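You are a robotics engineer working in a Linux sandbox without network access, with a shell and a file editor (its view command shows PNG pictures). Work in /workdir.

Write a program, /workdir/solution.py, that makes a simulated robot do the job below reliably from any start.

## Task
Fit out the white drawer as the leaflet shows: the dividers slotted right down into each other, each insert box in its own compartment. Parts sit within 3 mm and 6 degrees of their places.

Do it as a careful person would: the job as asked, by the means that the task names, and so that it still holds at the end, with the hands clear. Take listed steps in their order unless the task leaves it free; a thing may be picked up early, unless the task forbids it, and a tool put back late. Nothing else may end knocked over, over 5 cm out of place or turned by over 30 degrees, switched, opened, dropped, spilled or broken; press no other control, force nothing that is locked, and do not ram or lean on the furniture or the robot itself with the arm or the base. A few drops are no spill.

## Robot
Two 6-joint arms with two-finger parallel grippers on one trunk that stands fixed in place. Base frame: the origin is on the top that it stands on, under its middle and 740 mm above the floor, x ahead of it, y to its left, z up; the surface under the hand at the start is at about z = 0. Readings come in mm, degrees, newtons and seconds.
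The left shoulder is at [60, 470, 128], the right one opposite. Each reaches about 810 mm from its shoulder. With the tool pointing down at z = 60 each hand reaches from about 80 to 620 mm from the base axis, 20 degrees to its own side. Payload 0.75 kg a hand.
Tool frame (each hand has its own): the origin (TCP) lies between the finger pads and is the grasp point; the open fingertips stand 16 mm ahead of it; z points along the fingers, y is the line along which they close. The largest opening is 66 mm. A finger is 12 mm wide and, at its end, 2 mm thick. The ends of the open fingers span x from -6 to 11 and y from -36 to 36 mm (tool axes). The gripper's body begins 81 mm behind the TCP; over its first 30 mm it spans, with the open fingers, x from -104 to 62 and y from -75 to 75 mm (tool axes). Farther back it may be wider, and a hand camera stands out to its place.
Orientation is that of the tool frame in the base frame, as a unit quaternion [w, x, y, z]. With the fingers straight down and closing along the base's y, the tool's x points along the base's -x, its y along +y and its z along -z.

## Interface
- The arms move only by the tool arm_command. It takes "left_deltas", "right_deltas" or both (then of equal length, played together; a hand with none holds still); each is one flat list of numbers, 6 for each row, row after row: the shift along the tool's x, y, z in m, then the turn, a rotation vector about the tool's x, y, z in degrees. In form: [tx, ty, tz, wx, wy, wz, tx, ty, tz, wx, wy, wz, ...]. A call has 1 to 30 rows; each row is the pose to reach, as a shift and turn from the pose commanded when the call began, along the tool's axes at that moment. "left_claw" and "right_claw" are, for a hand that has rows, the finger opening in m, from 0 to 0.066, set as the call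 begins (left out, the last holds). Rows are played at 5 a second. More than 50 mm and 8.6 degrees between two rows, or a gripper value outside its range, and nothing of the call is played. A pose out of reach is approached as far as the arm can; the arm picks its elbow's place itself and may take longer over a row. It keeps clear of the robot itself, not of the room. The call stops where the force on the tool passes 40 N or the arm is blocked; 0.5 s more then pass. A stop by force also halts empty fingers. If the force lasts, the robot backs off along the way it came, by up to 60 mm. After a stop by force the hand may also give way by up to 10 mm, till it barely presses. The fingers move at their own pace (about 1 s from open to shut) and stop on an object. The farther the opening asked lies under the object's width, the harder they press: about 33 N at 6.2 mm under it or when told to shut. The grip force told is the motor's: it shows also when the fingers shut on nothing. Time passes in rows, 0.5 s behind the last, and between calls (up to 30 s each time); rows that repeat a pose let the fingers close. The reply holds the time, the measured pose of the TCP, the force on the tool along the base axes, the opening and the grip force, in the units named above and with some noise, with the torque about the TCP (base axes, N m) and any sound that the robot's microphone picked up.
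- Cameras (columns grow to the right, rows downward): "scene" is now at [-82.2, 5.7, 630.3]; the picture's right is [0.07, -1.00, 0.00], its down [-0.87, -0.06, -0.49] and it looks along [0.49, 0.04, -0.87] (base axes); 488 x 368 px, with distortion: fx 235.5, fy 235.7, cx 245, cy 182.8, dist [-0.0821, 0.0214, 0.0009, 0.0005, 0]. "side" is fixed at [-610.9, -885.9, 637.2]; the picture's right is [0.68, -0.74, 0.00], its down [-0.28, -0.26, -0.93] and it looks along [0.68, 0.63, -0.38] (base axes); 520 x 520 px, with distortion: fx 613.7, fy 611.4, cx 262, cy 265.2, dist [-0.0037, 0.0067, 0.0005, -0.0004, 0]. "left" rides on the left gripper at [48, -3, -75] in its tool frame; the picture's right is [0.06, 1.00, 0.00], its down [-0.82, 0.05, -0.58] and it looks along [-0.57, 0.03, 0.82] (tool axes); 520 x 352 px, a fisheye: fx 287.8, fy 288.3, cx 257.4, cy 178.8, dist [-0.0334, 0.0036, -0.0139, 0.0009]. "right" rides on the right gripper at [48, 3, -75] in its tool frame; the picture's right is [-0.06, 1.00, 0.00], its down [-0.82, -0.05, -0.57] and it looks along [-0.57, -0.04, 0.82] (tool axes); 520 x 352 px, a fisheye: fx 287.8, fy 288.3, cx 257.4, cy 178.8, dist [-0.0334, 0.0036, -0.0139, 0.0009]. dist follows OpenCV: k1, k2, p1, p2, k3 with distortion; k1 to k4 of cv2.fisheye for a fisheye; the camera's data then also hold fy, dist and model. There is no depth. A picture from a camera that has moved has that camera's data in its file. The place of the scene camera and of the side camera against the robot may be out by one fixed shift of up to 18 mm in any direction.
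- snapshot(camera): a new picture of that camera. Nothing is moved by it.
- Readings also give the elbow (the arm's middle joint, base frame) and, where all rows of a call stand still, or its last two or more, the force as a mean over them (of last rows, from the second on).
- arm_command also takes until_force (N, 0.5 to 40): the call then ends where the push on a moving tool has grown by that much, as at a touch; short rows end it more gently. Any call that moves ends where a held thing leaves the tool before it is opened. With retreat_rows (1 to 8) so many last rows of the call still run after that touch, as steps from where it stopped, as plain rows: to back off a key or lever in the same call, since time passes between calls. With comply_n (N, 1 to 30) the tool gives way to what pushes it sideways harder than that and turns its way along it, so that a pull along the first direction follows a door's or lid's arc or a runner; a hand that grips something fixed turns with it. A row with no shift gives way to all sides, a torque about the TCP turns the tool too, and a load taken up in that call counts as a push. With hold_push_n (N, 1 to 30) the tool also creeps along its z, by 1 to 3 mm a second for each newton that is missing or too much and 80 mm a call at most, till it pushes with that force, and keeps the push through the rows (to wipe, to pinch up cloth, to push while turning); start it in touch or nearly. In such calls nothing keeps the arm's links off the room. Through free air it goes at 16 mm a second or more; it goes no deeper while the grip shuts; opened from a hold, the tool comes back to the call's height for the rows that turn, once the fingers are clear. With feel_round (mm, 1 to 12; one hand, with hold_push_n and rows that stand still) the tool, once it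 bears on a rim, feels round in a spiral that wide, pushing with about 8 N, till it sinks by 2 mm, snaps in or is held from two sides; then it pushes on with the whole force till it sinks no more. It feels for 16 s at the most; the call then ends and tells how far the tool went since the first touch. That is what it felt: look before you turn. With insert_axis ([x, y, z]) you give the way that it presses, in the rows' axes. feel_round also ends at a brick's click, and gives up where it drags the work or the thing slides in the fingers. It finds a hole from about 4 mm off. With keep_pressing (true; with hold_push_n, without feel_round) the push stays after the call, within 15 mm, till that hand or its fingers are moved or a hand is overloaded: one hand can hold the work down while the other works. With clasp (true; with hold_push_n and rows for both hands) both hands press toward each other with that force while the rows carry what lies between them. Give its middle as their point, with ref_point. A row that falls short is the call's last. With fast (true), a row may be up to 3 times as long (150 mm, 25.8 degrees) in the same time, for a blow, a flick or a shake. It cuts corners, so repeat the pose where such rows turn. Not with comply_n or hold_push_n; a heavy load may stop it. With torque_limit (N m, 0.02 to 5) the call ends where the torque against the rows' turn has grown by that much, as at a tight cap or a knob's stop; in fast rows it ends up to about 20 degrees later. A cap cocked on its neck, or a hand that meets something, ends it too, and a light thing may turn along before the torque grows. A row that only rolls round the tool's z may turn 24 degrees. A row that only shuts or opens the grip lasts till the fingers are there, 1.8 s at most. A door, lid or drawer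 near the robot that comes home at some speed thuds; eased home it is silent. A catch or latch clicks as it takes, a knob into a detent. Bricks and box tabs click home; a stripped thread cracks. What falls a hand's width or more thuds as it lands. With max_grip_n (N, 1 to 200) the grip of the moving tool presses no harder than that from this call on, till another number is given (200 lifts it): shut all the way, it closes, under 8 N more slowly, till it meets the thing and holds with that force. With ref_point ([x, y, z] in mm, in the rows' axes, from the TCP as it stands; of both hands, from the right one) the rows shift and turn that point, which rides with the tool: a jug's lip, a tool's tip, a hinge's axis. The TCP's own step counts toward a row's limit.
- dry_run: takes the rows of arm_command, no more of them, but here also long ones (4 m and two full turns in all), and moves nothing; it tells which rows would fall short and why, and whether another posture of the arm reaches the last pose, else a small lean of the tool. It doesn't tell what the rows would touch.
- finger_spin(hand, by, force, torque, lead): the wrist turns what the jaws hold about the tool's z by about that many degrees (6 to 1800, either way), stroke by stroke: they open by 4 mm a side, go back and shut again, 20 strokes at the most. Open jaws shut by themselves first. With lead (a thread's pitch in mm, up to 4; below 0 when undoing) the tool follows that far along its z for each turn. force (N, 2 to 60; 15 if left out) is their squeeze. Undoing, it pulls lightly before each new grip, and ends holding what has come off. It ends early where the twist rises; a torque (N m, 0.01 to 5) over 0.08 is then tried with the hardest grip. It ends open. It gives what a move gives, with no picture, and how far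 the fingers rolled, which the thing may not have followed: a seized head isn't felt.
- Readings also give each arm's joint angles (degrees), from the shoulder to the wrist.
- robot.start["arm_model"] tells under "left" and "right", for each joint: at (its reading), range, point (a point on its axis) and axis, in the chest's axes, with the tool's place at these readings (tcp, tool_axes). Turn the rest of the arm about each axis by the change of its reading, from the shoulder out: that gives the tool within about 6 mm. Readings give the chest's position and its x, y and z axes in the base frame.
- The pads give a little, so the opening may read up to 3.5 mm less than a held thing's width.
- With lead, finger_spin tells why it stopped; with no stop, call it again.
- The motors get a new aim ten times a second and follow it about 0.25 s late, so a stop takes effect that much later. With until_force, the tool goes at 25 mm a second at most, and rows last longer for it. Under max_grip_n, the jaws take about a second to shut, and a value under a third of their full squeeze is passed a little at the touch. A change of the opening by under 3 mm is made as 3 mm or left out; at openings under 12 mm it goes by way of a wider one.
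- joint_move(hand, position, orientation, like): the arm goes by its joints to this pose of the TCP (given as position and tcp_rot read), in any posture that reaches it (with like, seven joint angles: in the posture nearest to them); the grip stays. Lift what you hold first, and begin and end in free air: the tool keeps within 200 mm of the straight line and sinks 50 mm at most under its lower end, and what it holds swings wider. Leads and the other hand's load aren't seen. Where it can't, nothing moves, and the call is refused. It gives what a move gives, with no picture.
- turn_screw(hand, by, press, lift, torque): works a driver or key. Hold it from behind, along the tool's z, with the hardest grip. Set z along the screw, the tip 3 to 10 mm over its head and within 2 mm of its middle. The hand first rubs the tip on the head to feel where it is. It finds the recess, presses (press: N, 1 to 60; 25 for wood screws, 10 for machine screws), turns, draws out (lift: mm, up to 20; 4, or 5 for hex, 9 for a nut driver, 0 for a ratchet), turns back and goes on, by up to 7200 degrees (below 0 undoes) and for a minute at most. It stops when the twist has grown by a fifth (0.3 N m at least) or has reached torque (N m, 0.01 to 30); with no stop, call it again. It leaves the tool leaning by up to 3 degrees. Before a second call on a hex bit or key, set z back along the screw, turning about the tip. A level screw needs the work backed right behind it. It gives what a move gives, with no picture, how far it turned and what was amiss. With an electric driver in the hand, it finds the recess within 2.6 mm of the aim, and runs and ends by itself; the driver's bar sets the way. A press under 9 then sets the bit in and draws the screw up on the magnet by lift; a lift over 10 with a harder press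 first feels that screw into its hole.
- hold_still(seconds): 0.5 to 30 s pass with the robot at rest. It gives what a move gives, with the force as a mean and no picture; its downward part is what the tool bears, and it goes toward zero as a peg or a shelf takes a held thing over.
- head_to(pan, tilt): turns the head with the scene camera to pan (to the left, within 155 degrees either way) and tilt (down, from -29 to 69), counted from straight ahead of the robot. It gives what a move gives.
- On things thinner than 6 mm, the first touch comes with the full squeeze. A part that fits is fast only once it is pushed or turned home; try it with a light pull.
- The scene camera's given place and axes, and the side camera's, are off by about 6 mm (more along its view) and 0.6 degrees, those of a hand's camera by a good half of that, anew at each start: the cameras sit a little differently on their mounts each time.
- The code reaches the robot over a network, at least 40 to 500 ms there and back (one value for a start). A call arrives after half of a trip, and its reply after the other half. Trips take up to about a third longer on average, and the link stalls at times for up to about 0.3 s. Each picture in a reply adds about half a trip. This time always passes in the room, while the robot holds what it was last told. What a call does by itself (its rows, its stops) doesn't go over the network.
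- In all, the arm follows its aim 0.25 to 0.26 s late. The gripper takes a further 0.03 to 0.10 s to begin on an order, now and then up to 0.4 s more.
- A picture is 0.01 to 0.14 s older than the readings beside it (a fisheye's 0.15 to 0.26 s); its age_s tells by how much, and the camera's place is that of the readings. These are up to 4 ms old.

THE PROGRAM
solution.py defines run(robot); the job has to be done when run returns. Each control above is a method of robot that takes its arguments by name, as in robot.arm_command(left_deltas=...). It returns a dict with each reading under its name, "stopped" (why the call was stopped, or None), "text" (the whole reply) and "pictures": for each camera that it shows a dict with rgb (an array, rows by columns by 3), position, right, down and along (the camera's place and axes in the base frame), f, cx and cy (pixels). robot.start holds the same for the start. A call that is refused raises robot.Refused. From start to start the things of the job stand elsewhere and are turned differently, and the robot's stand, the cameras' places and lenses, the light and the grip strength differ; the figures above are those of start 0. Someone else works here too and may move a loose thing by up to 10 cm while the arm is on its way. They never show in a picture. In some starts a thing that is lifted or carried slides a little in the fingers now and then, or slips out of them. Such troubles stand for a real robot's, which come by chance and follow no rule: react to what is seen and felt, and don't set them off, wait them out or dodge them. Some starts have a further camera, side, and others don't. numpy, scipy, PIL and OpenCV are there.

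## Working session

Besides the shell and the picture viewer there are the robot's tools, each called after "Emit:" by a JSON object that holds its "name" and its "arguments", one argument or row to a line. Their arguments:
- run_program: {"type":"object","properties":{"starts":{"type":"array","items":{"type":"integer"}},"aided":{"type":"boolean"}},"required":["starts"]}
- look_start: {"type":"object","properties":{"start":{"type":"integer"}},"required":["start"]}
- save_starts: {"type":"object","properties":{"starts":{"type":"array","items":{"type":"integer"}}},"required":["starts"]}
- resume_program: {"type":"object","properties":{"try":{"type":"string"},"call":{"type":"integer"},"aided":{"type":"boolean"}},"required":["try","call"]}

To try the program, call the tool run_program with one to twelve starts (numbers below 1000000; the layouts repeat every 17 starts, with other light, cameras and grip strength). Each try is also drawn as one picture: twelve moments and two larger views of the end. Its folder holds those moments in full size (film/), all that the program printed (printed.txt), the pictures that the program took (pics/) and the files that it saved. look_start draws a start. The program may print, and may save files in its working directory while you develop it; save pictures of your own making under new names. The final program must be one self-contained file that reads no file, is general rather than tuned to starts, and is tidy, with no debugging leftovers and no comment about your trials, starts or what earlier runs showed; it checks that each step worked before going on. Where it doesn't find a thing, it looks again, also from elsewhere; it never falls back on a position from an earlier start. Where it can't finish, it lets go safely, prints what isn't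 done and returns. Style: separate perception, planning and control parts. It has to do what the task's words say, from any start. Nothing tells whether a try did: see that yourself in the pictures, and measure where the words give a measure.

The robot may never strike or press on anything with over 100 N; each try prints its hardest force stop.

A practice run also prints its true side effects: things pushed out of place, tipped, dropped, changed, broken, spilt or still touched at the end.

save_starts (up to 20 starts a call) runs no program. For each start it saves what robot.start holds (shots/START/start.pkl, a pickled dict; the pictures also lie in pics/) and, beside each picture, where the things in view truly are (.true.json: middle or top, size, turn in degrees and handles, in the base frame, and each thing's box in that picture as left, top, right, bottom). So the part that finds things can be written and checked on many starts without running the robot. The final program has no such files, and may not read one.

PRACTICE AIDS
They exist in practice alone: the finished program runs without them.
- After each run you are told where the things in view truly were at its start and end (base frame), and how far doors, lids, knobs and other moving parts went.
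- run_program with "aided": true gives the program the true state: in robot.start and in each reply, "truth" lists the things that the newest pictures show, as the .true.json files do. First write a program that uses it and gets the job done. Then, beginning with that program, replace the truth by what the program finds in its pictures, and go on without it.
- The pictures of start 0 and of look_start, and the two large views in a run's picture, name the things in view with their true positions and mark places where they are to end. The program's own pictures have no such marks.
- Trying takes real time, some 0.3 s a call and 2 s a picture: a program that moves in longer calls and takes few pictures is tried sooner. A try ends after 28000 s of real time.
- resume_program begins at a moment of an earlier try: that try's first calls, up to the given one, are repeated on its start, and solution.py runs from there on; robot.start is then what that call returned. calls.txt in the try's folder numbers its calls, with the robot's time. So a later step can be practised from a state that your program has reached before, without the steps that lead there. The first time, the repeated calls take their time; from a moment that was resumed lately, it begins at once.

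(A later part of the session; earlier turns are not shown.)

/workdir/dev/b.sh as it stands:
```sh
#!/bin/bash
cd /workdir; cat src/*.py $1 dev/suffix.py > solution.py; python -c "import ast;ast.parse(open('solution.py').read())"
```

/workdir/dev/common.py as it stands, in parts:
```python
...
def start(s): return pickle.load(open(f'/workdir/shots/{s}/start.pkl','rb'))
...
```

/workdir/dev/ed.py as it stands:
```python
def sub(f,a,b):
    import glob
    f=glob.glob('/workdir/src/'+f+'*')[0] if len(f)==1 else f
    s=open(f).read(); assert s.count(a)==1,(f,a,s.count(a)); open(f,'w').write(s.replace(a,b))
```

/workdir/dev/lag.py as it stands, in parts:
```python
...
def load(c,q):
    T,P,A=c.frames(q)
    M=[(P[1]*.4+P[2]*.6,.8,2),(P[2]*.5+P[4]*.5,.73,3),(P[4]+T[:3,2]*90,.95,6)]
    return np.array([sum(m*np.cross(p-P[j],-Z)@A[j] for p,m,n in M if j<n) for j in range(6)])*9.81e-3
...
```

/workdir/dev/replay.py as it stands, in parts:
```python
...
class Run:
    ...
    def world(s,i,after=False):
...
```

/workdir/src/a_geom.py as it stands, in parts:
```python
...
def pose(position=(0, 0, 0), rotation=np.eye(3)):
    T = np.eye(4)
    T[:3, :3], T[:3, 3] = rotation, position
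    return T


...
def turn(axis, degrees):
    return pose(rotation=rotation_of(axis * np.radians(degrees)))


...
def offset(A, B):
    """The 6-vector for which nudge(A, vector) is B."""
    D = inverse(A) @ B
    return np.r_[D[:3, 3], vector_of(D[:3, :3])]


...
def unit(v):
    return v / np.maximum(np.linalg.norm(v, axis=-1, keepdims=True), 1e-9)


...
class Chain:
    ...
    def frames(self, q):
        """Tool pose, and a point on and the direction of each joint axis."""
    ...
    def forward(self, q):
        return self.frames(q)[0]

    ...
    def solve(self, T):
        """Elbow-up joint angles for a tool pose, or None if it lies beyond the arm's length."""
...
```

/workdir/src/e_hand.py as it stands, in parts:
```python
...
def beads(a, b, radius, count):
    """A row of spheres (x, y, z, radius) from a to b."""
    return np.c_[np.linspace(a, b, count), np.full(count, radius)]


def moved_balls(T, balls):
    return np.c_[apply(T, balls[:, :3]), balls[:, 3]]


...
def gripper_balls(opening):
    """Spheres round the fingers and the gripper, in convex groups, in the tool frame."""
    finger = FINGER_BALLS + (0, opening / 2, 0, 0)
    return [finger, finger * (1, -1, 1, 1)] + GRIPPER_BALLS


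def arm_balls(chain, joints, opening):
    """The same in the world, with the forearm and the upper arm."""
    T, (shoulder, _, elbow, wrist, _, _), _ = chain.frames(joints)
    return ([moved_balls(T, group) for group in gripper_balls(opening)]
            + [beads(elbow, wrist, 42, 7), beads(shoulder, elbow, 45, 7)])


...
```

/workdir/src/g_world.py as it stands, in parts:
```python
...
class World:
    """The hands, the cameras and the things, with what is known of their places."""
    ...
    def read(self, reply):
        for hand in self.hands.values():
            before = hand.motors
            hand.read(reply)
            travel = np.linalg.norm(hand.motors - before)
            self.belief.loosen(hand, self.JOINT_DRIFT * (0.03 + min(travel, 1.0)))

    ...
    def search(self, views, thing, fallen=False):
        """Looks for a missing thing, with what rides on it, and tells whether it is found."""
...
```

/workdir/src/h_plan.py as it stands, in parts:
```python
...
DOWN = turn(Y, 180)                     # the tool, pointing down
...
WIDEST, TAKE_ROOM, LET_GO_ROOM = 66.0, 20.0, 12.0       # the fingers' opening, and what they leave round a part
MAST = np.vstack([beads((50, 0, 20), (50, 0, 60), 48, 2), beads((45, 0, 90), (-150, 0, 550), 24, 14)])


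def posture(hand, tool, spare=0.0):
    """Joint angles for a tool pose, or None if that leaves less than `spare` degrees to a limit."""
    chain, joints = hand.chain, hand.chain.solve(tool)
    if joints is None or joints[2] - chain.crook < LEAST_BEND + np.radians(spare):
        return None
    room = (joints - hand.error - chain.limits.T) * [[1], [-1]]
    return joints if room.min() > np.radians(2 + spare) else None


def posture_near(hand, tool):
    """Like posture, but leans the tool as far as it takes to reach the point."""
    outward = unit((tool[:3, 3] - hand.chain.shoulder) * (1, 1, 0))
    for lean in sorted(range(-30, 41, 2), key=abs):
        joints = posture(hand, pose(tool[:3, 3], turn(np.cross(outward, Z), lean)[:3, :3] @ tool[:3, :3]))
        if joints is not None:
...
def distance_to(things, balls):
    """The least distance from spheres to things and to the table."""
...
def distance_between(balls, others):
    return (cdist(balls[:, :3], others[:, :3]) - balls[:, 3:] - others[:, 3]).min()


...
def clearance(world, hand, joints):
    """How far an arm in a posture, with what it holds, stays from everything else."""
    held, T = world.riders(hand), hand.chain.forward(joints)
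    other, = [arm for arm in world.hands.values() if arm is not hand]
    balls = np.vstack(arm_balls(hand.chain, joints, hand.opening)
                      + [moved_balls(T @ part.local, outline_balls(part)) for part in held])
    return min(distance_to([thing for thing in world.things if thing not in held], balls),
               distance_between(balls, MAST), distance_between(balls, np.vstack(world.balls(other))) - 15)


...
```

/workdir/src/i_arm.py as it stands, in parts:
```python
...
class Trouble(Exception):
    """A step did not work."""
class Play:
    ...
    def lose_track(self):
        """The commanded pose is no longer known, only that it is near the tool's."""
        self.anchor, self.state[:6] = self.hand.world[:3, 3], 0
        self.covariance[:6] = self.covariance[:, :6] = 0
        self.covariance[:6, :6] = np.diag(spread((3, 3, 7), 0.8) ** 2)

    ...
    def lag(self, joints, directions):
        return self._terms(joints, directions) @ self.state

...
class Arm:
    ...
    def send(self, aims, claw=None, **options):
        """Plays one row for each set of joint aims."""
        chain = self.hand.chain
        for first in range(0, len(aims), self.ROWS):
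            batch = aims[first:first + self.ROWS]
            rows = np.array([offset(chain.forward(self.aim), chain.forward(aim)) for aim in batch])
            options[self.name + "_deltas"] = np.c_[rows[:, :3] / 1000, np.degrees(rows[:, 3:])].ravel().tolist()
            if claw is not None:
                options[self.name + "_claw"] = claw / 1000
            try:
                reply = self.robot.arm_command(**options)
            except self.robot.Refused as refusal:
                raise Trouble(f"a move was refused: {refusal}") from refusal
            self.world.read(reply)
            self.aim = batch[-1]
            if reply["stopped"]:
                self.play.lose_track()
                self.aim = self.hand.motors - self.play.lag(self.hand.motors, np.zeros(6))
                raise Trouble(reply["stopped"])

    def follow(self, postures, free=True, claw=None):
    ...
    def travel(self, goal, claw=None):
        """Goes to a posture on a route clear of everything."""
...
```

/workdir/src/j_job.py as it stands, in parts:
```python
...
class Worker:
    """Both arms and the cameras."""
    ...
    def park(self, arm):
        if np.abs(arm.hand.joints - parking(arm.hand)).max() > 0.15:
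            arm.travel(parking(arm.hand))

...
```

View /workdir/runs/020_start218/film.png

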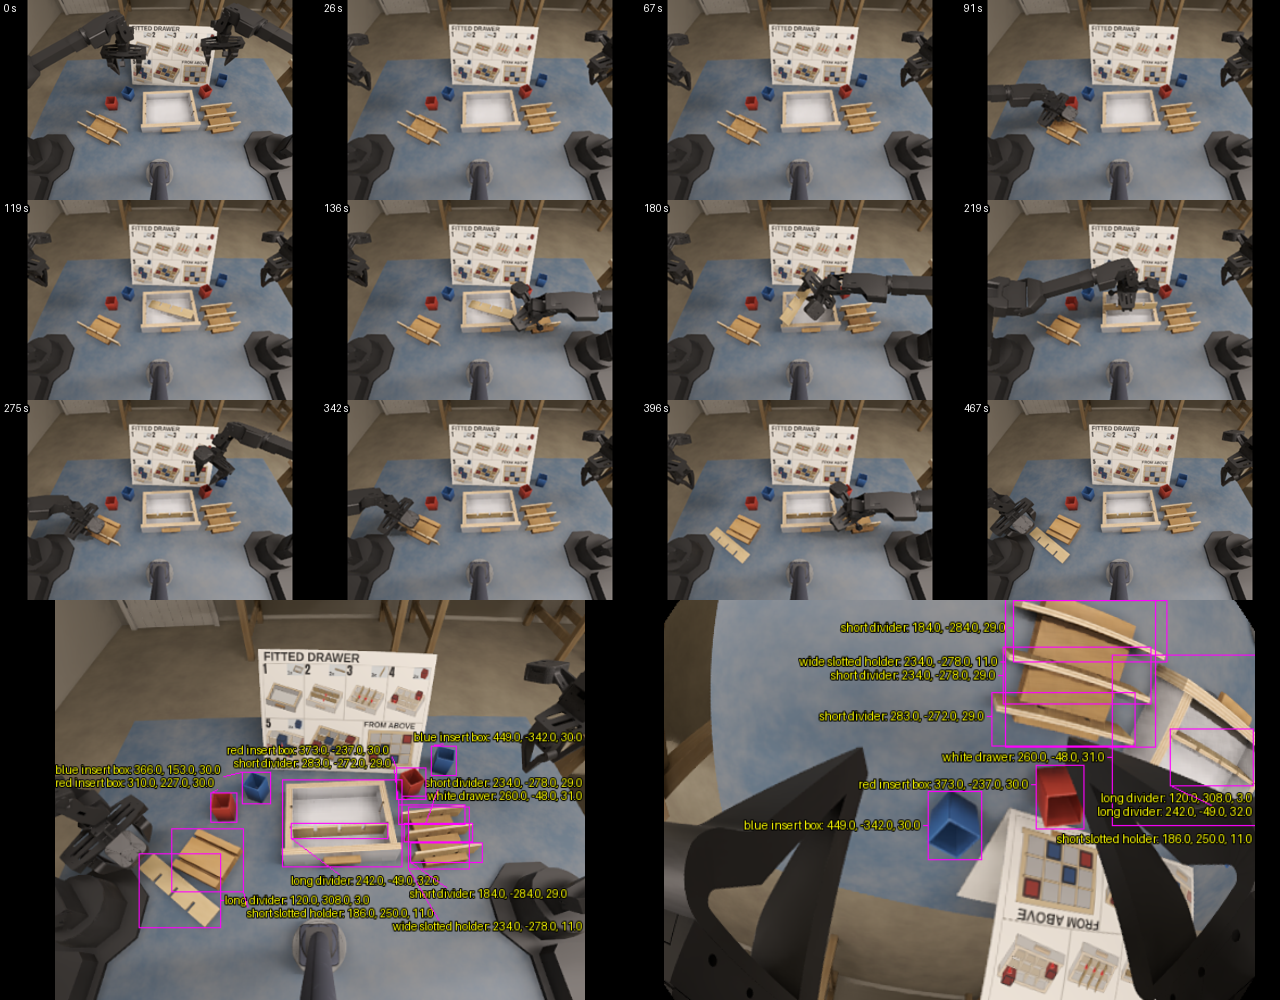

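```bash
cd /workdir; python - <<'E'
import pickle,numpy as np,glob
np.set_printoptions(suppress=True,precision=1,linewidth=200)
d=pickle.load(open('runs/020_start218/rec.pkl','rb'))
for i in (164,165,167,169,173):
    n,k,r=d['calls'][i]
    print(i+1,[l for l in r['text'].split('\n') if 'reach' in l or 'command' in l],[x for x in r if x not in d['calls'][163-1][2]])
# all runs: how often
for f in sorted(glob.glob('runs/0[12]*/rec.pkl')):
    try: d=pickle.load(open(f,'rb'))
    except Exception as e: continue
    c=[(i+1,[l for l in r.get('text','').split('\n') if 'reach' in l][0][:170]) for i,(n,k,r) in enumerate(d.get('calls',[])) if 'reach' in r.get('text','')]
    if c: print(f,len(c),c[0])
E
```

```text
165 [] []
166 [] []
168 ["left hand out of reach, approached as far as the arm can: row 1 (row 1: the arm would meet the robot's body; short by 9.0 mm and 1.0 degrees)"] ['left hand out of reach, approached as far as the arm can']
170 ["left hand out of reach, approached as far as the arm can: row 5 (row 5: the arm would meet the robot's body; short by 8.0 mm and 0.0 degrees)"] ['left hand out of reach, approached as far as the arm can']
174 ["left hand out of reach, approached as far as the arm can: row 9 (row 9: the arm would meet the robot's body; short by 4.0 mm and 0.0 degrees)"] ['left hand out of reach, approached as far as the arm can']
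runs/012_start3/rec.pkl 3 (50, "left hand out of reach, approached as far as the arm can: row 3 (row 3: the arm would meet the robot's body; short by 3.0 mm and 0.0 degrees)")
runs/017_start139/rec.pkl 3 (60, "left hand out of reach, approached as far as the arm can: row 3 (row 3: the arm would meet the robot's body; short by 5.0 mm and 0.0 degrees)")
runs/018_start105/rec.pkl 3 (69, "left hand out of reach, approached as far as the arm can: row 3 (row 3: the arm would meet the robot's body; short by 9.0 mm and 0.0 degrees)")
runs/018_start139/rec.pkl 2 (73, "left hand out of reach, approached as far as the arm can: row 3 (row 3: the arm would meet the robot's body; short by 5.0 mm and 0.0 degrees)")
runs/019_start105/rec.pkl 3 (66, "left hand out of reach, approached as far as the arm can: row 3 (row 3: the arm would meet the robot's body; short by 7.0 mm and 0.0 degrees)")
runs/019_start207/rec.pkl 3 (68, "left hand out of reach, approached as far as the arm can: row 3 (row 3: the arm would meet the robot's body; short by 8.0 mm and 0.0 degrees)")
runs/020_start218/rec.pkl 4 (168, "left hand out of reach, approached as far as the arm can: row 1 (row 1: the arm would meet the robot's body; short by 9.0 mm and 1.0 degrees)")
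```

View /workdir/start0/pics/000_side.png

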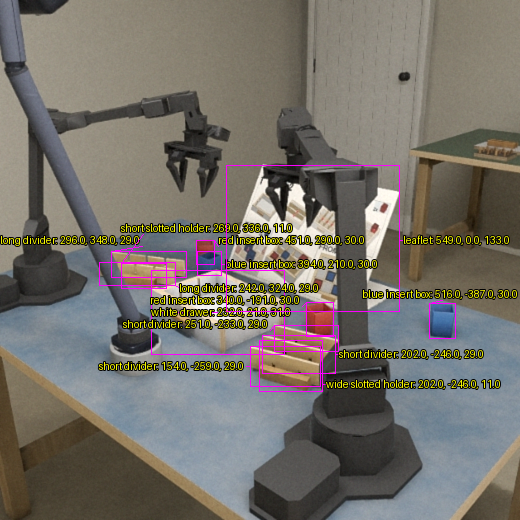

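```bash
cd /workdir; python - <<'E'
import pickle,numpy as np,glob
np.set_printoptions(suppress=True,precision=1,linewidth=200)
for f,a in (('runs/019_start207',68),('runs/018_start139',73)):
    d=pickle.load(open(f+'/rec.pkl','rb'))
    for i in range(a-4,a+9):
        n,k,r=d['calls'][i]
        if n!='arm_command': continue
        h='left' if 'left_deltas' in k else 'right'
        rows=np.array(k[h+'_deltas']).reshape(-1,6)
        print(i+1,h,len(rows),rows[-1]*[1000,1000,1000,1,1,1],r['left_position'],r['left_joint angles'],r['right_position'],[l[55:] for l in r['text'].split('\n') if 'reach' in l])
E
grep -E "^\[(6[0-9]|7[0-4]) " runs/019_start207/log.txt | cut -c1-170
```

```text
66 left 8 [ 1.   1.1 53.9  1.   0.2 -0.9] [194.9, 403.0, 78.5] [23.0, -33.2, 0.0, 149.7, 2.8, 64.6, -62.7] [311.5, -116.4, 193.9] []
68 left 6 [ 1.4  0.8 33.5 -0.2  0.5 -0.4] [194.6, 402.2, 61.6] [23.4, -30.8, 0.0, 151.9, 2.8, 60.1, -62.6] [311.5, -116.4, 193.9] ["n: row 3 (row 3: the arm would meet the robot's body; short by 8.0 mm and 0.0 degrees)"]
70 left 5 [-0.2  0.5  5.2 -0.1 -0.1 -0.1] [195.5, 401.7, 60.7] [23.4, -30.6, 0.0, 152.0, 3.0, 59.6, -62.2] [311.5, -116.4, 193.9] ["n: row 3 (row 3: the arm would meet the robot's body; short by 4.0 mm and 0.0 degrees)"]
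72 left 5 [ 0.3  0.1  3.8 -0.   0.   0.6] [194.3, 402.0, 59.1] [23.4, -30.2, 0.0, 152.1, 3.0, 59.6, -62.7] [311.5, -116.4, 193.9] ["n: row 3 (row 3: the arm would meet the robot's body; short by 3.0 mm and 0.0 degrees)"]
74 left 5 [0. 0. 0. 0. 0. 0.] [194.2, 402.1, 58.7] [23.4, -30.2, 0.0, 152.2, 3.0, 59.4, -62.8] [311.5, -116.4, 193.9] []
75 left 8 [ -4.5   3.6 -46.   -0.8  -0.9  -0.1] [195.6, 401.0, 100.7] [23.4, -35.1, 0.0, 146.1, 2.9, 70.4, -62.5] [311.5, -116.4, 194.0] []
76 left 9 [ -4.2  -0.2 -76.9  -0.   -0.2   0.5] [198.7, 399.1, 176.4] [23.3, -38.5, 0.0, 133.1, 2.9, 86.5, -62.0] [311.5, -116.4, 194.0] []
71 left 8 [ 0.9  1.5 54.2  0.8  0.1 -0.6] [194.5, 402.2, 78.8] [23.4, -33.2, 0.0, 149.6, 2.8, 64.7, -62.7] [318.0, -116.6, 186.2] []
73 left 6 [ 1.   1.3 33.9 -0.2  0.5 -0.2] [196.0, 402.2, 58.7] [23.3, -29.9, 0.0, 152.0, 2.8, 59.2, -63.1] [318.0, -116.6, 186.2] ["n: row 3 (row 3: the arm would meet the robot's body; short by 5.0 mm and 0.0 degrees)"]
75 left 5 [-0.  -0.   5.1 -0.1  0.1 -0.2] [196.6, 401.4, 57.5] [23.7, -29.5, 0.0, 152.0, 2.6, 58.8, -62.2] [318.0, -116.6, 186.2] ["n: row 3 (row 3: the arm would meet the robot's body; short by 5.0 mm and 0.0 degrees)"]
77 left 5 [-0.2  0.2  3.1 -0.2 -0.  -0.1] [197.1, 401.4, 55.5] [23.7, -29.0, 0.0, 152.2, 2.6, 58.2, -62.2] [318.0, -116.6, 186.2] []
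79 left 5 [0. 0. 0. 0. 0. 0.] [197.4, 401.2, 55.0] [23.9, -29.0, 0.0, 152.3, 2.4, 57.9, -61.8] [318.0, -116.6, 186.2] []
80 left 8 [ -5.    5.5 -44.2  -1.1  -0.8  -0. ] [198.5, 401.1, 93.4] [23.3, -33.8, 0.0, 146.9, 2.6, 68.2, -62.3] [318.0, -116.6, 186.2] []
81 left 9 [ -1.9   0.4 -73.4   0.1  -0.2   0.4] [202.9, 399.7, 165.8] [23.0, -37.4, 0.0, 134.5, 2.5, 84.0, -62.0] [318.0, -116.6, 186.2] []
[63 133s] LOOK 15 long sup 0.86 all 0.95 blur 2.5; l[ 0.2  0.7 -0.1 -0.   0.1 -0.1] r[-0.1  0.1 -0.   0.   0.  -0. ] f [-0.  -0.5 -0.8 -0.3  0.   0. ]
[63 133s] inspect 0.99 l 0.89/93 z-0.8
[63 133s]   RELEASED [-1.  -0.7] [-0.6 -0.1 -0.8  0.4  0.1 -0.2]
[63 133s] === FIT long left grip [27. -0. 23.] 0.00 seat [ 0. 27.] 180.00
[65 139s] LOOK 16 long sup 0.92 all 0.96 blur 6.3; l[ 1.8  0.1 -0.3 -0.2  0.4  0.2] f [-0.  -0.1  0.   0.   0.   0.1]
[67 142s] LOOK 17 long sup 0.86 all 0.91 blur 1.9; l[-0.2 -0.3  0.3  0.  -0.   0.1] f [-0. -0. -0. -0. -0. -0.]
[67 142s]   approach 34 [ 0.8  0.2  1.1  0.  -0.1  0. ]
[69 144s] LOOK 18 long sup 0.84 all 0.91 blur 0.8; l[ 0.1 -0.2 -0.1  0.1  0.1 -0. ] f [ 0. -0. -0. -0.  0. -0.]
[69 144s]   approach 0 [ -0.1  -0.2 -16.2   0.2   0.1   0.3]
[71 146s] LOOK 19 long sup 0.88 all 0.93 blur 0.4; l[-0.1  0.   0.2  0.  -0.   0. ] f [ 0. -0. -0. -0.  0. -0.]
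[71 146s]   approach 0 [ -0.9   0.6 -15.1   0.1  -0.1  -0.2]
[73 148s] LOOK 20 long sup 0.85 all 0.92 blur 0.4; l[ 0.  -0.1 -0.1 -0.   0.   0. ] f [ 0.  0. -0.  0.  0. -0.]
[73 148s]   approach 0 [ -0.2  -0.7 -13.6   0.6   0.1   0.4]
[74 152s]   width 4.80
```

```bash
cd /workdir; cat > dev/x_dry.py <<'E'


def run(robot):
    import pickle
    w=Worker(robot); arm=w.arms['left']; w.park(w.arms['right']); ch=arm.hand.chain; out=[]
    for kind in ('base','mast'):
      for roll in range(-160,161,20):
        q=ch.solve(pose((290,300,230) if kind=='base' else (290,80,230))@DOWN); q[5]=np.radians(roll); arm.travel(q)
        here=ch.forward(arm.aim)
        for z in (22,45,110,200):
          for lean in ((0,0),(25,0),(-25,0),(0,25),(0,-25)) if kind=='base' else ((0,0),):
            T0=here@turn(Y,lean[0])@turn(X,lean[1]); T0[2,3]=z
            d=unit(((ch.shoulder if kind=='base' else np.array([30,0,0]))-T0[:3,3])*(1,1,0))
            tools=[pose(d*8*i)@T0 for i in range(28)]
            rows=np.array([offset(here,t) for t in tools])
            try: r=robot.dry_run(left_deltas=np.c_[rows[:,:3]/1000,np.degrees(rows[:,3:])].ravel().tolist())
            except robot.Refused as e: print('refused',e); continue
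            out.append((kind,roll,z,lean,tools,r['text']))
    pickle.dump((out,{k:v for k,v in robot.start.items() if k!='pictures'}),open('dry.pkl','wb'))
    print(out[5][-1][:700])
E
dev/b.sh dev/x_dry.py
```

```text
(no output)
```

Emit:
{"name": "run_program", "arguments": {
  "starts": [3],
  "aided": true
}}

```text
start 3: the program ran to its end; ended at 220 s after 446 calls; force stops 0; side effects: none; picture: runs/021_start3/film.png
truly, at the start (base frame, mm): white drawer middle [289.0, 36.0, 31.0], turned -99.0 degrees; long divider middle [199.0, 381.0, 29.0], turned -87.0 degrees; long divider middle [259.0, 384.0, 29.0], turned -87.0 degrees; short divider middle [158.0, -216.0, 29.0], turned -94.0 degrees; short divider middle [208.0, -220.0, 29.0], turned -94.0 degrees; short divider middle [258.0, -224.0, 29.0], turned -94.0 degrees; red insert box middle [362.0, 256.0, 30.0], turned -55.0 degrees; red insert box middle [352.0, -171.0, 30.0], turned -76.0 degrees; blue insert box middle [479.0, -281.0, 30.0], turned -38.0 degrees; blue insert box middle [532.0, 311.0, 30.0], turned -9.0 degrees; leaflet middle [533.0, 11.0, 133.0], turned -89.0 degrees; wide slotted holder middle [208.0, -220.0, 11.0], turned -94.0 degrees; short slotted holder middle [229.0, 382.0, 11.0], turned -87.0 degrees
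truly, at the end (base frame, mm): white drawer middle [289.0, 36.0, 31.0], turned -99.0 degrees; long divider middle [199.0, 381.0, 29.0], turned -87.0 degrees; long divider middle [259.0, 384.0, 29.0], turned -87.0 degrees; short divider middle [158.0, -216.0, 29.0], turned -94.0 degrees; short divider middle [208.0, -220.0, 29.0], turned -94.0 degrees; short divider middle [258.0, -224.0, 29.0], turned -94.0 degrees; red insert box middle [362.0, 256.0, 30.0], turned -55.0 degrees; red insert box middle [352.0, -171.0, 30.0], turned -76.0 degrees; blue insert box middle [479.0, -281.0, 30.0], turned -38.0 degrees; blue insert box middle [532.0, 311.0, 30.0], turned -9.0 degrees; leaflet middle [533.0, 11.0, 133.0], turned -89.0 degrees; wide slotted holder middle [208.0, -220.0, 11.0], turned -94.0 degrees; short slotted holder middle [229.0, 382.0, 11.0], turned -87.0 degrees
left hand would fall short: row 20, 21, 22, 23, 24, 25, 26, 27, 28 (row 20: the arm would meet the robot's body; short by 10.0 mm and 0.0 degrees; no clear posture reaches the last pose from here)
```

```bash
cd /workdir; cat > /tmp/d1.py <<'E'
import pickle,re,glob
exec(''.join(open(f).read() for f in sorted(glob.glob('src/*.py'))))
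np.set_printoptions(suppress=True,precision=0,linewidth=200)
out,start=pickle.load(open('runs/021_start3/dry.pkl','rb'))
w=World(start); ch=w.hands['left'].chain
R=[]
import collections; cnt=collections.Counter()
for kind,roll,z,lean,tools,text in out:
    m=re.search(r'\(row (\d+): ([^;]*); short by ([\d.]+)',text)
    cnt[kind,m and m.group(2)]+=1
    if not m or int(m.group(1))==1: continue
    i=int(m.group(1))-1; d=unit(tools[1][:3,3]-tools[0][:3,3])
    T=pose(-d*float(m.group(3)))@tools[i]; q=ch.solve(T)
    R.append((kind,roll,z,lean,m.group(2),T,q))
print(cnt)
pickle.dump(R,open('/tmp/R.pkl','wb'))
for kind,roll,z,lean,why,T,q in R:
    if lean==(0,0) and roll%40==0:
        g=arm_balls(ch,q,66); 
        if kind=='base': print(kind,roll,z,why[-12:],'r',round(np.linalg.norm((T[:3,3]-ch.shoulder)[:2])),np.degrees(q),'upper',np.array([distance_between(b,beads(g[-1][0,:3],g[-1][-1,:3],0,40)) for b in g[:-2]]),'turret',np.array([distance_between(b,beads(ch.shoulder*(1,1,0),ch.shoulder*(1,1,.5),0,40)) for b in g[:-2]]))
        else: print(kind,roll,z,why[-12:],T[:3,3],np.array([distance_between(b,MAST) for b in g]))
E
python /tmp/d1.py
```

```text
Counter({('base', "the arm would meet the robot's body"): 248, ('base', None): 72, ('mast', None): 46, ('base', 'joint 6 at its end (1 is at the shoulder)'): 20, ('mast', "the arm would meet the robot's body"): 18, ('mast', 'joint 6 at its end (1 is at the shoulder)'): 4})
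base -160 22 robot's body r 157 [  36.  -23.  157.   -0.   46. -160.] upper [156. 122. 115.  50. 172. 115.] turret [153. 118. 125.  78. 180. 136.]
base -160 45 robot's body r 141 [  36.  -32.  157.   -0.   55. -160.] upper [137. 102. 100.  41. 157. 105.] turret [142. 110. 122.  86. 173. 136.]
base -160 110 robot's body r 73 [  36.  -60.  154.   -0.   85. -160.] upper [ 82.  54.  75.  41. 116.  89.] turret [ 95.  75. 133. 137. 161. 148.]
base -120 22 robot's body r 178 [  36.  -18.  152.   -0.   45. -119.] upper [205. 118. 100. 122. 181. 138.] turret [203. 114. 111. 138. 189. 157.]
base -120 45 robot's body r 173 [  36.  -24.  151.   -0.   53. -119.] upper [197. 108.  96. 120. 177. 137.] turret [201. 114. 118. 146. 192. 164.]
base -120 110 robot's body r 94 [  36.  -53.  152.   -0.   81. -119.] upper [123.  42.  60.  95. 124. 103.] turret [128.  73. 128. 156. 164. 158.]
base -80 22 robot's body r 177 [ 37. -19. 153.  -0.  45. -79.] upper [212. 116.  94. 158. 157. 135.] turret [208. 109. 105. 176. 163. 154.]
base -80 45 robot's body r 174 [ 37. -24. 151.  -0.  52. -80.] upper [206. 108.  91. 159. 155. 137.] turret [206. 109. 114. 184. 166. 163.]
base -80 110 robot's body r 100 [ 37. -52. 151.  -0.  79. -79.] upper [134.  41.  58. 128. 105. 106.] turret [136.  71. 126. 181. 148. 160.]
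base -40 22 robot's body r 168 [ 37. -20. 154.  -0.  46. -39.] upper [186. 124. 106. 178. 118. 127.] turret [178. 113. 116. 194. 122. 147.]
base -40 45 robot's body r 158 [ 37. -27. 153.  -0.  54. -39.] upper [171. 108.  96. 172. 106. 122.] turret [171. 107. 119. 196. 121. 151.]
base -40 110 robot's body r 94 [ 37. -53. 152.  -0.  81. -39.] upper [111.  52.  74. 145.  72. 102.] turret [117.  75. 134. 192. 126. 157.]
base 0 22 robot's body r 132 [ 37. -30. 160.  -0.  49.   1.] upper [123. 123. 100. 157.  67.  91.] turret [112. 113. 111. 174.  72. 116.]
base 0 45 robot's body r 124 [ 37. -37. 159.  -0.  58.   1.] upper [109. 110.  92. 153.  55.  90.] turret [108. 109. 115. 179.  78. 124.]
base 40 22 robot's body r 169 [ 37. -20. 154.  -0.  46.  41.] upper [124. 187. 105. 178. 120. 128.] turret [113. 179. 116. 194. 123. 148.]
base 40 45 robot's body r 161 [ 37. -27. 153.  -0.  53.  41.] upper [110. 175.  98. 174. 109. 125.] turret [109. 174. 120. 198. 124. 153.]
base 40 110 robot's body r 90 [ 37. -54. 152.  -0.  82.  41.] upper [ 49. 108.  71. 142.  70. 100.] turret [ 71. 113. 133. 190. 124. 155.]
base 80 22 robot's body r 176 [ 37. -19. 153.  -0.  45.  81.] upper [115. 211.  93. 156. 157. 134.] turret [108. 207. 104. 174. 163. 154.]
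base 80 45 robot's body r 173 [ 37. -24. 151.  -0.  52.  81.] upper [107. 205.  90. 158. 154. 136.] turret [108. 205. 113. 183. 166. 162.]
base 80 110 robot's body r 100 [ 37. -51. 151.  -0.  80.  81.] upper [ 42. 134.  58. 128. 106. 106.] turret [ 71. 135. 127. 181. 148. 160.]
base 120 22 robot's body r 178 [ 37. -18. 152.  -0.  46. 121.] upper [118. 205. 101. 120. 182. 138.] turret [114. 202. 112. 137. 189. 157.]
base 120 45 robot's body r 172 [ 37. -24. 151.  -0.  53. 121.] upper [107. 196.  95. 118. 176. 136.] turret [113. 199. 118. 144. 191. 163.]
base 120 110 robot's body r 98 [ 37. -51. 151.  -0.  80. 121.] upper [ 46. 126.  62.  96. 127. 105.] turret [ 76. 131. 129. 157. 167. 160.]
base 160 22 robot's body r 148 [ 37. -25. 157.  -0.  47. 161.] upper [115. 149. 109.  44. 165. 109.] turret [111. 146. 119.  74. 173. 131.]
base 160 45 robot's body r 138 [ 37. -32. 156.  -0.  56. 161.] upper [101. 135.  99.  40. 156. 104.] turret [109. 140. 121.  87. 172. 136.]
base 160 110 robot's body r 76 [ 38. -58. 153.  -0.  85. 161.] upper [ 57.  85.  78.  43. 119.  92.] turret [ 77.  97. 135. 139. 163. 150.]
mast -160 22 robot's body [92. 19. 22.] [-44.  29. -17.   4.  27.   5.  32. 243.]
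mast -120 22 robot's body [114.  27.  22.] [ -4.  30.  10. -28.  54.  26.  54. 253.]
mast -120 45 robot's body [107.  25.  45.] [ -2.  27.  23. -31.  62.  29.  55. 259.]
mast -120 110 robot's body [ 88.  19. 110.] [  6.  24.  32. -26.  79.  34.  61. 271.]
mast -40 22 robot's body [100.  22.  22.] [ 36. -36. -20.  14.  36.  13.  41. 248.]
mast -40 45 robot's body [90. 19. 45.] [ 26. -35. -20.  16.  44.  13.  38. 253.]
mast 0 22 robot's body [101.  23.  22.] [ 42. -44. -29.  42.  20.  14.  41. 248.]
mast 0 45 robot's body [91. 19. 45.] [ 30. -38. -27.  45.  28.  14.  39. 253.]
mast 120 22 robot's body [94. 20. 22.] [-29.  19.  -5.  54. -11.   6.  33. 245.]
mast 160 22 he shoulder) [170.  43.  22.] [ 13. 112.  19.  89.  73.  67. 106. 268.]
mast 160 45 he shoulder) [170.  43.  45.] [ 20. 111.  36. 103.  82.  82. 116. 276.]
mast 160 110 he shoulder) [171.  43. 110.] [ 50. 116.  66. 132. 121. 114. 141. 294.]
mast 160 200 he shoulder) [174.  44. 200.] [100. 157. 104. 166. 162. 152. 178. 305.]
```

```bash
cd /workdir; cat > /tmp/d2.py <<'E'
import pickle,re,glob
exec(''.join(open(f).read() for f in sorted(glob.glob('src/*.py'))))
np.set_printoptions(suppress=True,precision=0,linewidth=200)
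out,start=pickle.load(open('runs/021_start3/dry.pkl','rb'))
w=World(start); ch=w.hands['left'].chain
R=[r for r in pickle.load(open('/tmp/R.pkl','rb')) if r[0]=='base' and 'body' in r[4]]
Q=[r[-1] for r in R]+[np.radians(a) for a in ([23.4,-30.2,152.1,3,59.6,-62.7],[44.4,-38.3,147.8,0.3,70.2,-77.1])]
def own(q,p,parts=False):
    T,(sh,_,el,*_),_=ch.frames(q)
    balls=moved_balls(T,np.vstack(gripper_balls(66)+[beads((0,-p[5],p[6]),(0,p[5],p[6]),p[7],5)]))
    r=np.linalg.norm((balls[:,:3]-sh)[:,:2],axis=1)
    d=[(np.maximum(r-a,balls[:,2]-b)-balls[:,3]).min() for a,b in (p[:2],p[2:4])]+[distance_between(balls,beads(sh,el,p[4],14))]
    return d if parts else min(d)
from scipy.optimize import minimize
def cost(p):
    d=np.array([own(q,p) for q in Q]); w=np.ones(len(d)); w[-2:]=10
    return (w*np.where(d>0,8*d*d,d*d)).mean()
p=np.array([108,42,72,100,47,45,-5,20.])
res=minimize(cost,p,method='Powell',options=dict(maxfev=700)); print(cost(p),res.fun,res.x)
for p in (p,res.x):
    d=np.array([own(q,p) for q in Q]); print(np.percentile(d,[0,5,25,50,75,95,100]),d[-2:],np.bincount([np.argmin(own(q,p,1)) for q in Q]))
for i in np.argsort(-d)[:6]: print(R[i][1:4] if i<len(R) else '',np.array(own(Q[i],p,1)))
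E
python /tmp/d2.py
```

```text
739.701596686844 53.362196145528564 [ 80.  44. 110.  92.  50.  42. -10.  18.]
[-29. -10.  -5.   3.   9.  21.  28.] [4. 9.] [136  70  44]
[-32. -12.  -6.  -3.   0.   3.   9.] [-11.  -1.] [  0 199  51]
(20, 200, (-25, 0)) [137.  90.   9.]
(40, 200, (-25, 0)) [138.  90.   7.]
(80, 200, (0, 25)) [126.  79.   6.]
(-80, 200, (0, -25)) [126.  79.   6.]
(160, 22, (25, 0)) [35.  6. 71.]
(-160, 22, (25, 0)) [35.  5. 72.]
```

```bash
cd /workdir; cat >> /tmp/d2.py <<'E'
def own(q,p,parts=False):
    T,(sh,_,el,*_),_=ch.frames(q)
    balls=moved_balls(T,np.vstack(gripper_balls(66)))
    d=[distance_between(balls,np.array([[*sh[:2],p[0],p[1]]])),distance_between(balls,beads(sh,el,p[2],14))]
    return d if parts else min(d)
p=np.array([20,115,50.])
res=minimize(cost,p,method='Powell',options=dict(maxfev=300)); print(cost(p),res.fun,res.x)
for p in (p,res.x):
    d=np.array([own(q,p) for q in Q]); print(np.percentile(d,[0,5,25,50,75,95,100]),d[-2:],np.bincount([np.argmin(own(q,p,1)) for q in Q]))
E
sed -i 's/maxfev=700/maxfev=1/' /tmp/d2.py; python /tmp/d2.py | tail -3
```

```text
524.2430545411981 176.97855777228477 [  4. 132.  57.]
[-32. -16.  -7.   4.  10.  14.  16.] [ 1. 11.] [220  30]
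[-39. -21. -16.  -6.  -0.   6.   9.] [-9.  4.] [219  31]
```

```bash
cd /workdir; python - <<'E'
exec(open('dev/ed.py').read())
sub('h','''beads((45, 0, 90), (-150, 0, 550), 24, 14)])


def posture(hand, tool, spare=0.0):
    """Joint angles for a tool pose, or None if that leaves less than `spare` degrees to a limit."""
''','''beads((45, 0, 90), (-150, 0, 550), 24, 14)])
OPEN_GRIPPER = np.vstack(gripper_balls(WIDEST) + [beads((0, -42, -10), (0, 42, -10), 18, 5)])
PEDESTAL_RADIUS, PEDESTAL_HEIGHT = 110.0, 92.0


def own_clearance(hand, joints):
    """How far the gripper stays from what the robot keeps free round the arm's pedestal and upper arm."""
    T, (shoulder, _, elbow, _, _, _), _ = hand.chain.frames(joints - hand.error)
    balls = moved_balls(T, OPEN_GRIPPER)
    outside = np.maximum(np.linalg.norm(balls[:, :2] - shoulder[:2], axis=1) - PEDESTAL_RADIUS,
                         balls[:, 2] - PEDESTAL_HEIGHT)
    return min((outside - balls[:, 3]).min(), distance_between(balls, beads(shoulder, elbow, 52, 14)))


def posture(hand, tool, spare=0.0):
    """Joint angles for a tool pose; None if they leave less than `spare` degrees to a limit, or mm to the arm."""
''')
sub('h','''    return joints if room.min() > np.radians(2 + spare) else None
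''','''    if room.min() < np.radians(2 + spare) or spare and own_clearance(hand, joints) < spare:
        return None
    return joints
''')
sub('h','''    return min(distance_to([thing for thing in world.things if thing not in held], balls),
               distance_between(balls, MAST), distance_between(balls, np.vstack(world.balls(other))) - 15)''',
'''    return min(distance_to([thing for thing in world.things if thing not in held], balls),
               distance_between(balls, MAST), own_clearance(hand, joints) + 22,
               distance_between(balls, np.vstack(world.balls(other))) - 15)''')
sub('i','''                raise Trouble(f"a move was refused: {refusal}") from refusal
            self.world.read(reply)
            self.aim = batch[-1]
            if reply["stopped"]:
                self.play.lose_track()
                self.aim = self.hand.motors - self.play.lag(self.hand.motors, np.zeros(6))
                raise Trouble(reply["stopped"])
''','''                raise self.halted(f"a move was refused: {refusal}") from refusal
            self.world.read(reply)
            self.aim = batch[-1]
            if reply["stopped"] or "out of reach" in reply["text"]:
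                raise self.halted(reply["stopped"] or f"the {self.name} arm fell short")

    def halted(self, reason):
        """Starts afresh from where the arm has stopped, and returns the trouble."""
        self.play.lose_track()
        self.aim = self.hand.motors - self.play.lag(self.hand.motors, np.zeros(6))
        return Trouble(reason)
''')
E
grep -n "stopped" dev/mock.py; sed -i 's/stopped=None/stopped=None,text=""/; s/"stopped":None/"stopped":None,"text":""/;s/'"'"'stopped'"'"':None/"stopped":None,"text":""/' dev/mock.py; python dev/mock.py 2>&1 | cut -c1-150 | tail -40
```

```text
18:        r={'stopped':None}
The drawer is fitted out.
0 t 492 calls 146 real 5 lookouts +++++++++
The drawer is fitted out.
1 t 478 calls 147 real 6 lookouts +++++++++
The drawer is fitted out.
2 t 509 calls 155 real 6 lookouts +++++++++
The drawer is fitted out.
3 t 503 calls 150 real 6 lookouts +++++++++
The drawer is fitted out.
4 t 508 calls 153 real 6 lookouts +++++++++
The drawer is fitted out.
5 t 503 calls 149 real 6 lookouts +++++++++
The drawer is fitted out.
6 t 527 calls 157 real 5 lookouts +++++++++
The drawer is fitted out.
7 t 484 calls 147 real 5 lookouts +++++++++
The drawer is fitted out.
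8 t 523 calls 159 real 6 lookouts +++++++++
The drawer is fitted out.
9 t 507 calls 152 real 6 lookouts +++++++++
The drawer is fitted out.
10 t 483 calls 146 real 6 lookouts +++++++++
The drawer is fitted out.
11 t 515 calls 155 real 7 lookouts +++++++++
The drawer is fitted out.
12 t 499 calls 150 real 5 lookouts +++++++++
The drawer is fitted out.
13 t 480 calls 148 real 5 lookouts +++++++++
The drawer is fitted out.
14 t 494 calls 148 real 5 lookouts +++++++++
The drawer is fitted out.
15 t 484 calls 147 real 6 lookouts +++++++++
The drawer is fitted out.
16 t 508 calls 156 real 5 lookouts +++++++++
```

```bash
cd /workdir; grep -E "^\[(8[2-9]|9[0-9]|10[0-4]) " runs/020_start123/log.txt | cut -c1-190; echo; grep -E "^\[(8[8-9]|9[0-9]|10[0-9]) " runs/020_start216/log.txt | cut -c1-190; echo;  grep -E "^\[(11[6-9]|12[0-9]) " runs/020_start219/log.txt | cut -c1-190; grep -n -E "drawer" runs/020_start211/log.txt | grep -v LOOK | cut -c1-150
```

```text
[82 224s] LOOK 23 drawer sup 0.98 all 0.97 blur 8.8; l[-2.9 -2.   1.3 -0.2  0.2  0. ] f [ 0.1  0.2  0.   0.   0.  -0.1]
[82 224s] inspect 0.98
[82 224s] === FIT long left grip [27. -0. 23.] 0.00 seat [ 0. 27.] 180.00
[85 233s] LOOK 24 long sup 0.99 all 0.94 blur 6.4; l[-1.8 -0.6  0.   0.4 -0.5  0. ] f [-0.7 -0.4  0.7 -0.2  0.1 -0.1]
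[85 233s]   slots 0.00 0.00 0
[87 236s] LOOK 25 long sup 0.92 all 0.95 blur 1.8; l[-0.  -0.3 -0.1  0.   0.   0.1] f [ 0.1 -0.1 -0.2 -0.2 -0.  -0. ]
[87 236s]   slots 0.00 0.00 0
[87 236s]   approach 34 [-0.1 -0.5  1.2  0.2  0.2 -0.1]
[89 239s] LOOK 26 long sup 0.97 all 0.97 blur 1.2; l[ 0.2 -0.4 -0.   0.  -0.   0. ] f [-0.1 -0.3 -0.2 -0.3  0.1 -0. ]
[89 239s]   slots 0.00 0.00 0
[89 239s]   approach 0 [-0.1  0.4 -1.8  0.5 -0.1 -0. ]
[90 241s] STOP/SOUND stopped in row 1 (left hand): the force on the tool passed its limit at 40 N (the readings are from after the stop); the commanded pose is now the measured one None
[90 241s] TROUBLE stopped in row 1 (left hand): the force on the tool passed its limit at 40 N (the readings are from after the stop); the commanded pose is now the measured one
[96 254s] stock drawer 0.99 long holder 0.57 short holder 0.86 short 0.93 short 0.92 short 0.93 red 0.96 blue 0.96 red 0.96 blue 0.89 leaflet 0.00 long 0.73 long 0.84
[96 254s] search long holder 0.75 0.91
[96 254s] found long holder [222.7 366.7  11. ] 76.48 0.01
[98 260s] LOOK 27 short holder sup 0.97 all 0.99 blur 12.4; r[ 0.1 -0.   0.2  0.1 -0.1 -0. ] f [ 0.2  0.2  0.  -0.   0.   0.2]
[98 260s] inspect 0.98
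[101 270s] LOOK 28 drawer sup 0.98 all 0.97 blur 10.5; l[-2.  -0.1 -0.1  0.3 -0.7 -0.1] f [-0.1  0.1  0.   0.   0.  -0.2]
[101 270s] inspect 0.98
[101 270s] === FIT long left grip [27.  0. 23.] 0.00 seat [  0. -27.] 0.00
[103 275s] LOOK 29 long sup 0.97 all 0.97 blur 6.1; l[ 0.3  1.5 -0.3  0.2  0.1  0. ] f [ 0.4  0.1 -0.6 -0.2  0.1  0. ]
[103 275s]   slots 0.00 0.00 0

[88 186s] LOOK 24 long sup 0.93 all 0.96 blur 2.5; l[ 0.1  0.4 -0.2  0.  -0.1 -0.1] r[-0.1  0.2 -0.1  0.   0.   0. ] f [-0.4  0.3 -0.8  0.7  0.   0.1]
[88 186s] inspect 0.98 l 0.93/71 z-0.9
[88 186s]   RELEASED [-1.1 -0.7] [-0.9  0.1 -0.9  0.9  0.1  0. ]
[88 186s] === HANDOVER long left [27.  -3.  22.5] [-0. -1. -0.]
[90 191s] HARDLY 25 long sup 0.73 all 0.89 blur 7.0; sup 0.70 all 0.89 blur 12.5; sup 0.70 all 0.89 blur 34.3; l[-0.5  0.4 -1.3 -0.   0.3  0.1] f [-0.4 -0.   0.1  0.1  0.1  0.1]
[90 191s]   slots 1.62 1.62 1
[92 194s] HARDLY 26 long sup 0.70 all 0.83 blur 1.9; sup 0.84 all 0.86 blur 12.4; l[ 0.4 -0.6 -0.  -0.1 -0.1  0.1] f [ 0.  -0.3 -0.   0.4  0.  -0.4]
[92 194s]   slots 1.64 1.64 1
[92 194s]   approach 34 [-0.9 -0.9 -0.3 -0.4  0.4 -0.1]
[94 198s] HARDLY 27 long sup 0.78 all 0.85 blur 1.4; sup 0.81 all 0.86 blur 13.0; sup 0.81 all 0.86 blur 38.8; l[ 0.1 -0.4  0.2  0.   0.1  0. ] f [-0.1 -0.2 -0.  -0.3  0.   0. ]
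[94 198s]   slots 1.66 1.66 0
[94 198s]   approach 0 [ 0.2  0.2 -1.   0.5  0.  -0.1]
[95 200s]   width 51.80
[95 200s] TROUBLE the fingers missed the long divider
[101 215s] stock drawer 0.94 short holder 0.95 short 0.95 short 0.94 short 0.94 red 0.95 blue 0.96 red 0.96 blue 0.82 leaflet 0.00 long holder 0.65 long 0.89 long 0.96
[101 215s] search long holder 0.55 0.70
[103 220s] NOTSEEN 28 long sup 0.45 all 0.70 blur 9.8; sup 0.50 all 0.73 blur 14.1; sup 0.50 all 0.72 blur 32.8; l[0. 0. 0. 0. 0. 0.] f [0. 0. 0. 0. 0. 0.]
[103 220s] HARDLY 29 drawer sup 0.98 all 0.70 blur 9.2; sup 0.98 all 0.72 blur 10.0; sup 0.98 all 0.71 blur 14.0; l[-0.8 -1.1 -2.2 -0.4 -0.6  0.1] f [-0.2 -0.   0.  -0.  -0.   0.1]
[103 220s] search long holder 0.67 0.88
[103 220s] found long holder [249.9 298.2  11. ] 106.49 0.00
[106 234s] LOOK 30 drawer sup 0.99 all 0.99 blur 11.7; r[-1.  -0.5 -2.  -0.1 -0.7 -0.2] f [-0.3 -0.   0.   0.   0.  -0. ]
[106 234s] inspect 0.99 l 0.95/9 z-0.9
[109 243s] LOOK 31 drawer sup 0.98 all 0.95 blur 8.8; l[-1.1 -0.9  0.9  0.2 -0.2 -0. ] f [-0.4 -0.   0.  -0.  -0.   0. ]
[109 243s] inspect 0.98 l 0.96/83 z-1.2
[109 243s] === HANDOVER long left [-27.   -3.   22.5] [-0. -1. -0.]

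[116 275s] LOOK 32 long sup 0.98 all 0.99 blur 2.7; l[-0.3 -0.  -0.1  0.  -0.1 -0.1] r[ 0.2 -0.1 -0.1 -0.  -0.  -0. ] f [-0.5 -0.7 -0.2 -1.  -0.   0.2]
[116 275s] inspect 0.99 l 0.98/115 z-0.3
[116 275s]   RELEASED [-0.3 -0.2] [-0.1 -0.8 -0.3 -1.1  0.   0.1]
[116 275s] === HANDOVER long left [27.   3.  22.5] [-0.  1.  0.]
[118 281s] LOOK 33 long sup 0.99 all 0.95 blur 7.1; l[ 1.4  1.1  1.7 -0.2 -0.2  0.1] f [ 0.1  0.1 -0.1  0.3  0.1 -0.1]
[118 281s]   slots 1.43 1.43 0
[120 285s] NOTSEEN 34 long sup 0.00 all 0.45 blur 2.1; sup 0.00 all 0.45 blur 12.5; sup 0.00 all 0.47 blur 37.3; l[0. 0. 0. 0. 0. 0.] f [0. 0. 0. 0. 0. 0.]
[121 285s] NOTSEEN 35 long sup 0.00 all 0.69 blur 2.1; sup 0.00 all 0.70 blur 12.5; sup 0.00 all 0.70 blur 37.3; l[0. 0. 0. 0. 0. 0.] f [0. 0. 0. 0. 0. 0.]
[121 285s]   slots 0.00 0.00 0
[121 285s] TROUBLE the long divider is not seen where it should be
[127 302s] stock drawer 0.96 long holder 0.98 short holder 0.97 short 0.95 short 0.98 short 0.98 red 0.96 blue 0.94 red 0.96 blue 0.76 leaflet 0.00 long 0.84
[129 309s] LOOK 36 long holder sup 0.97 all 0.96 blur 8.2; l[ 0.   0.3 -0.9 -0.5 -0.1 -0. ] f [-0.2 -0.1  0.  -0.  -0.   0. ]
[129 309s] search long 0.78 0.87 6584.25
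[129 309s]   slots 1.51 1.51 0
[129 309s] ! found long [ 75.5 195.2   3.5] 116.95 90.47
[129 309s] SEARCH 37 True
3:[19 26s] search drawer 0.82 0.97
4:[19 26s] found drawer [276.1   5.4  31. ] -90.68 0.00
23:[24 68s] NOTSEEN 1 drawer sup 0.08 all 0.45 blur 25.7; sup 0.08 all 0.45 blur 26.1; sup 0.09 all 0.45 blur 28.9; l[0. 0. 0. 0. 0. 0.] f [0. 0. 0. 0
38:[41 101s] stock drawer 0.02 long holder 0.83 long 0.97 short holder 0.96 short 0.97 short 0.97 short 0.98 red 0.96 blue 0.97 red 0.97 blue 0.63 lea
39:[41 101s] search drawer 0.85 0.99
40:[41 101s] found drawer [187.4  32.3  31. ] -90.91 0.00
92:[105 234s] stock long holder 0.78 short holder 0.96 short 0.97 short 0.97 short 0.98 red 0.96 blue 0.97 red 0.97 blue 0.84 leaflet 0.00 drawer 0.92
```

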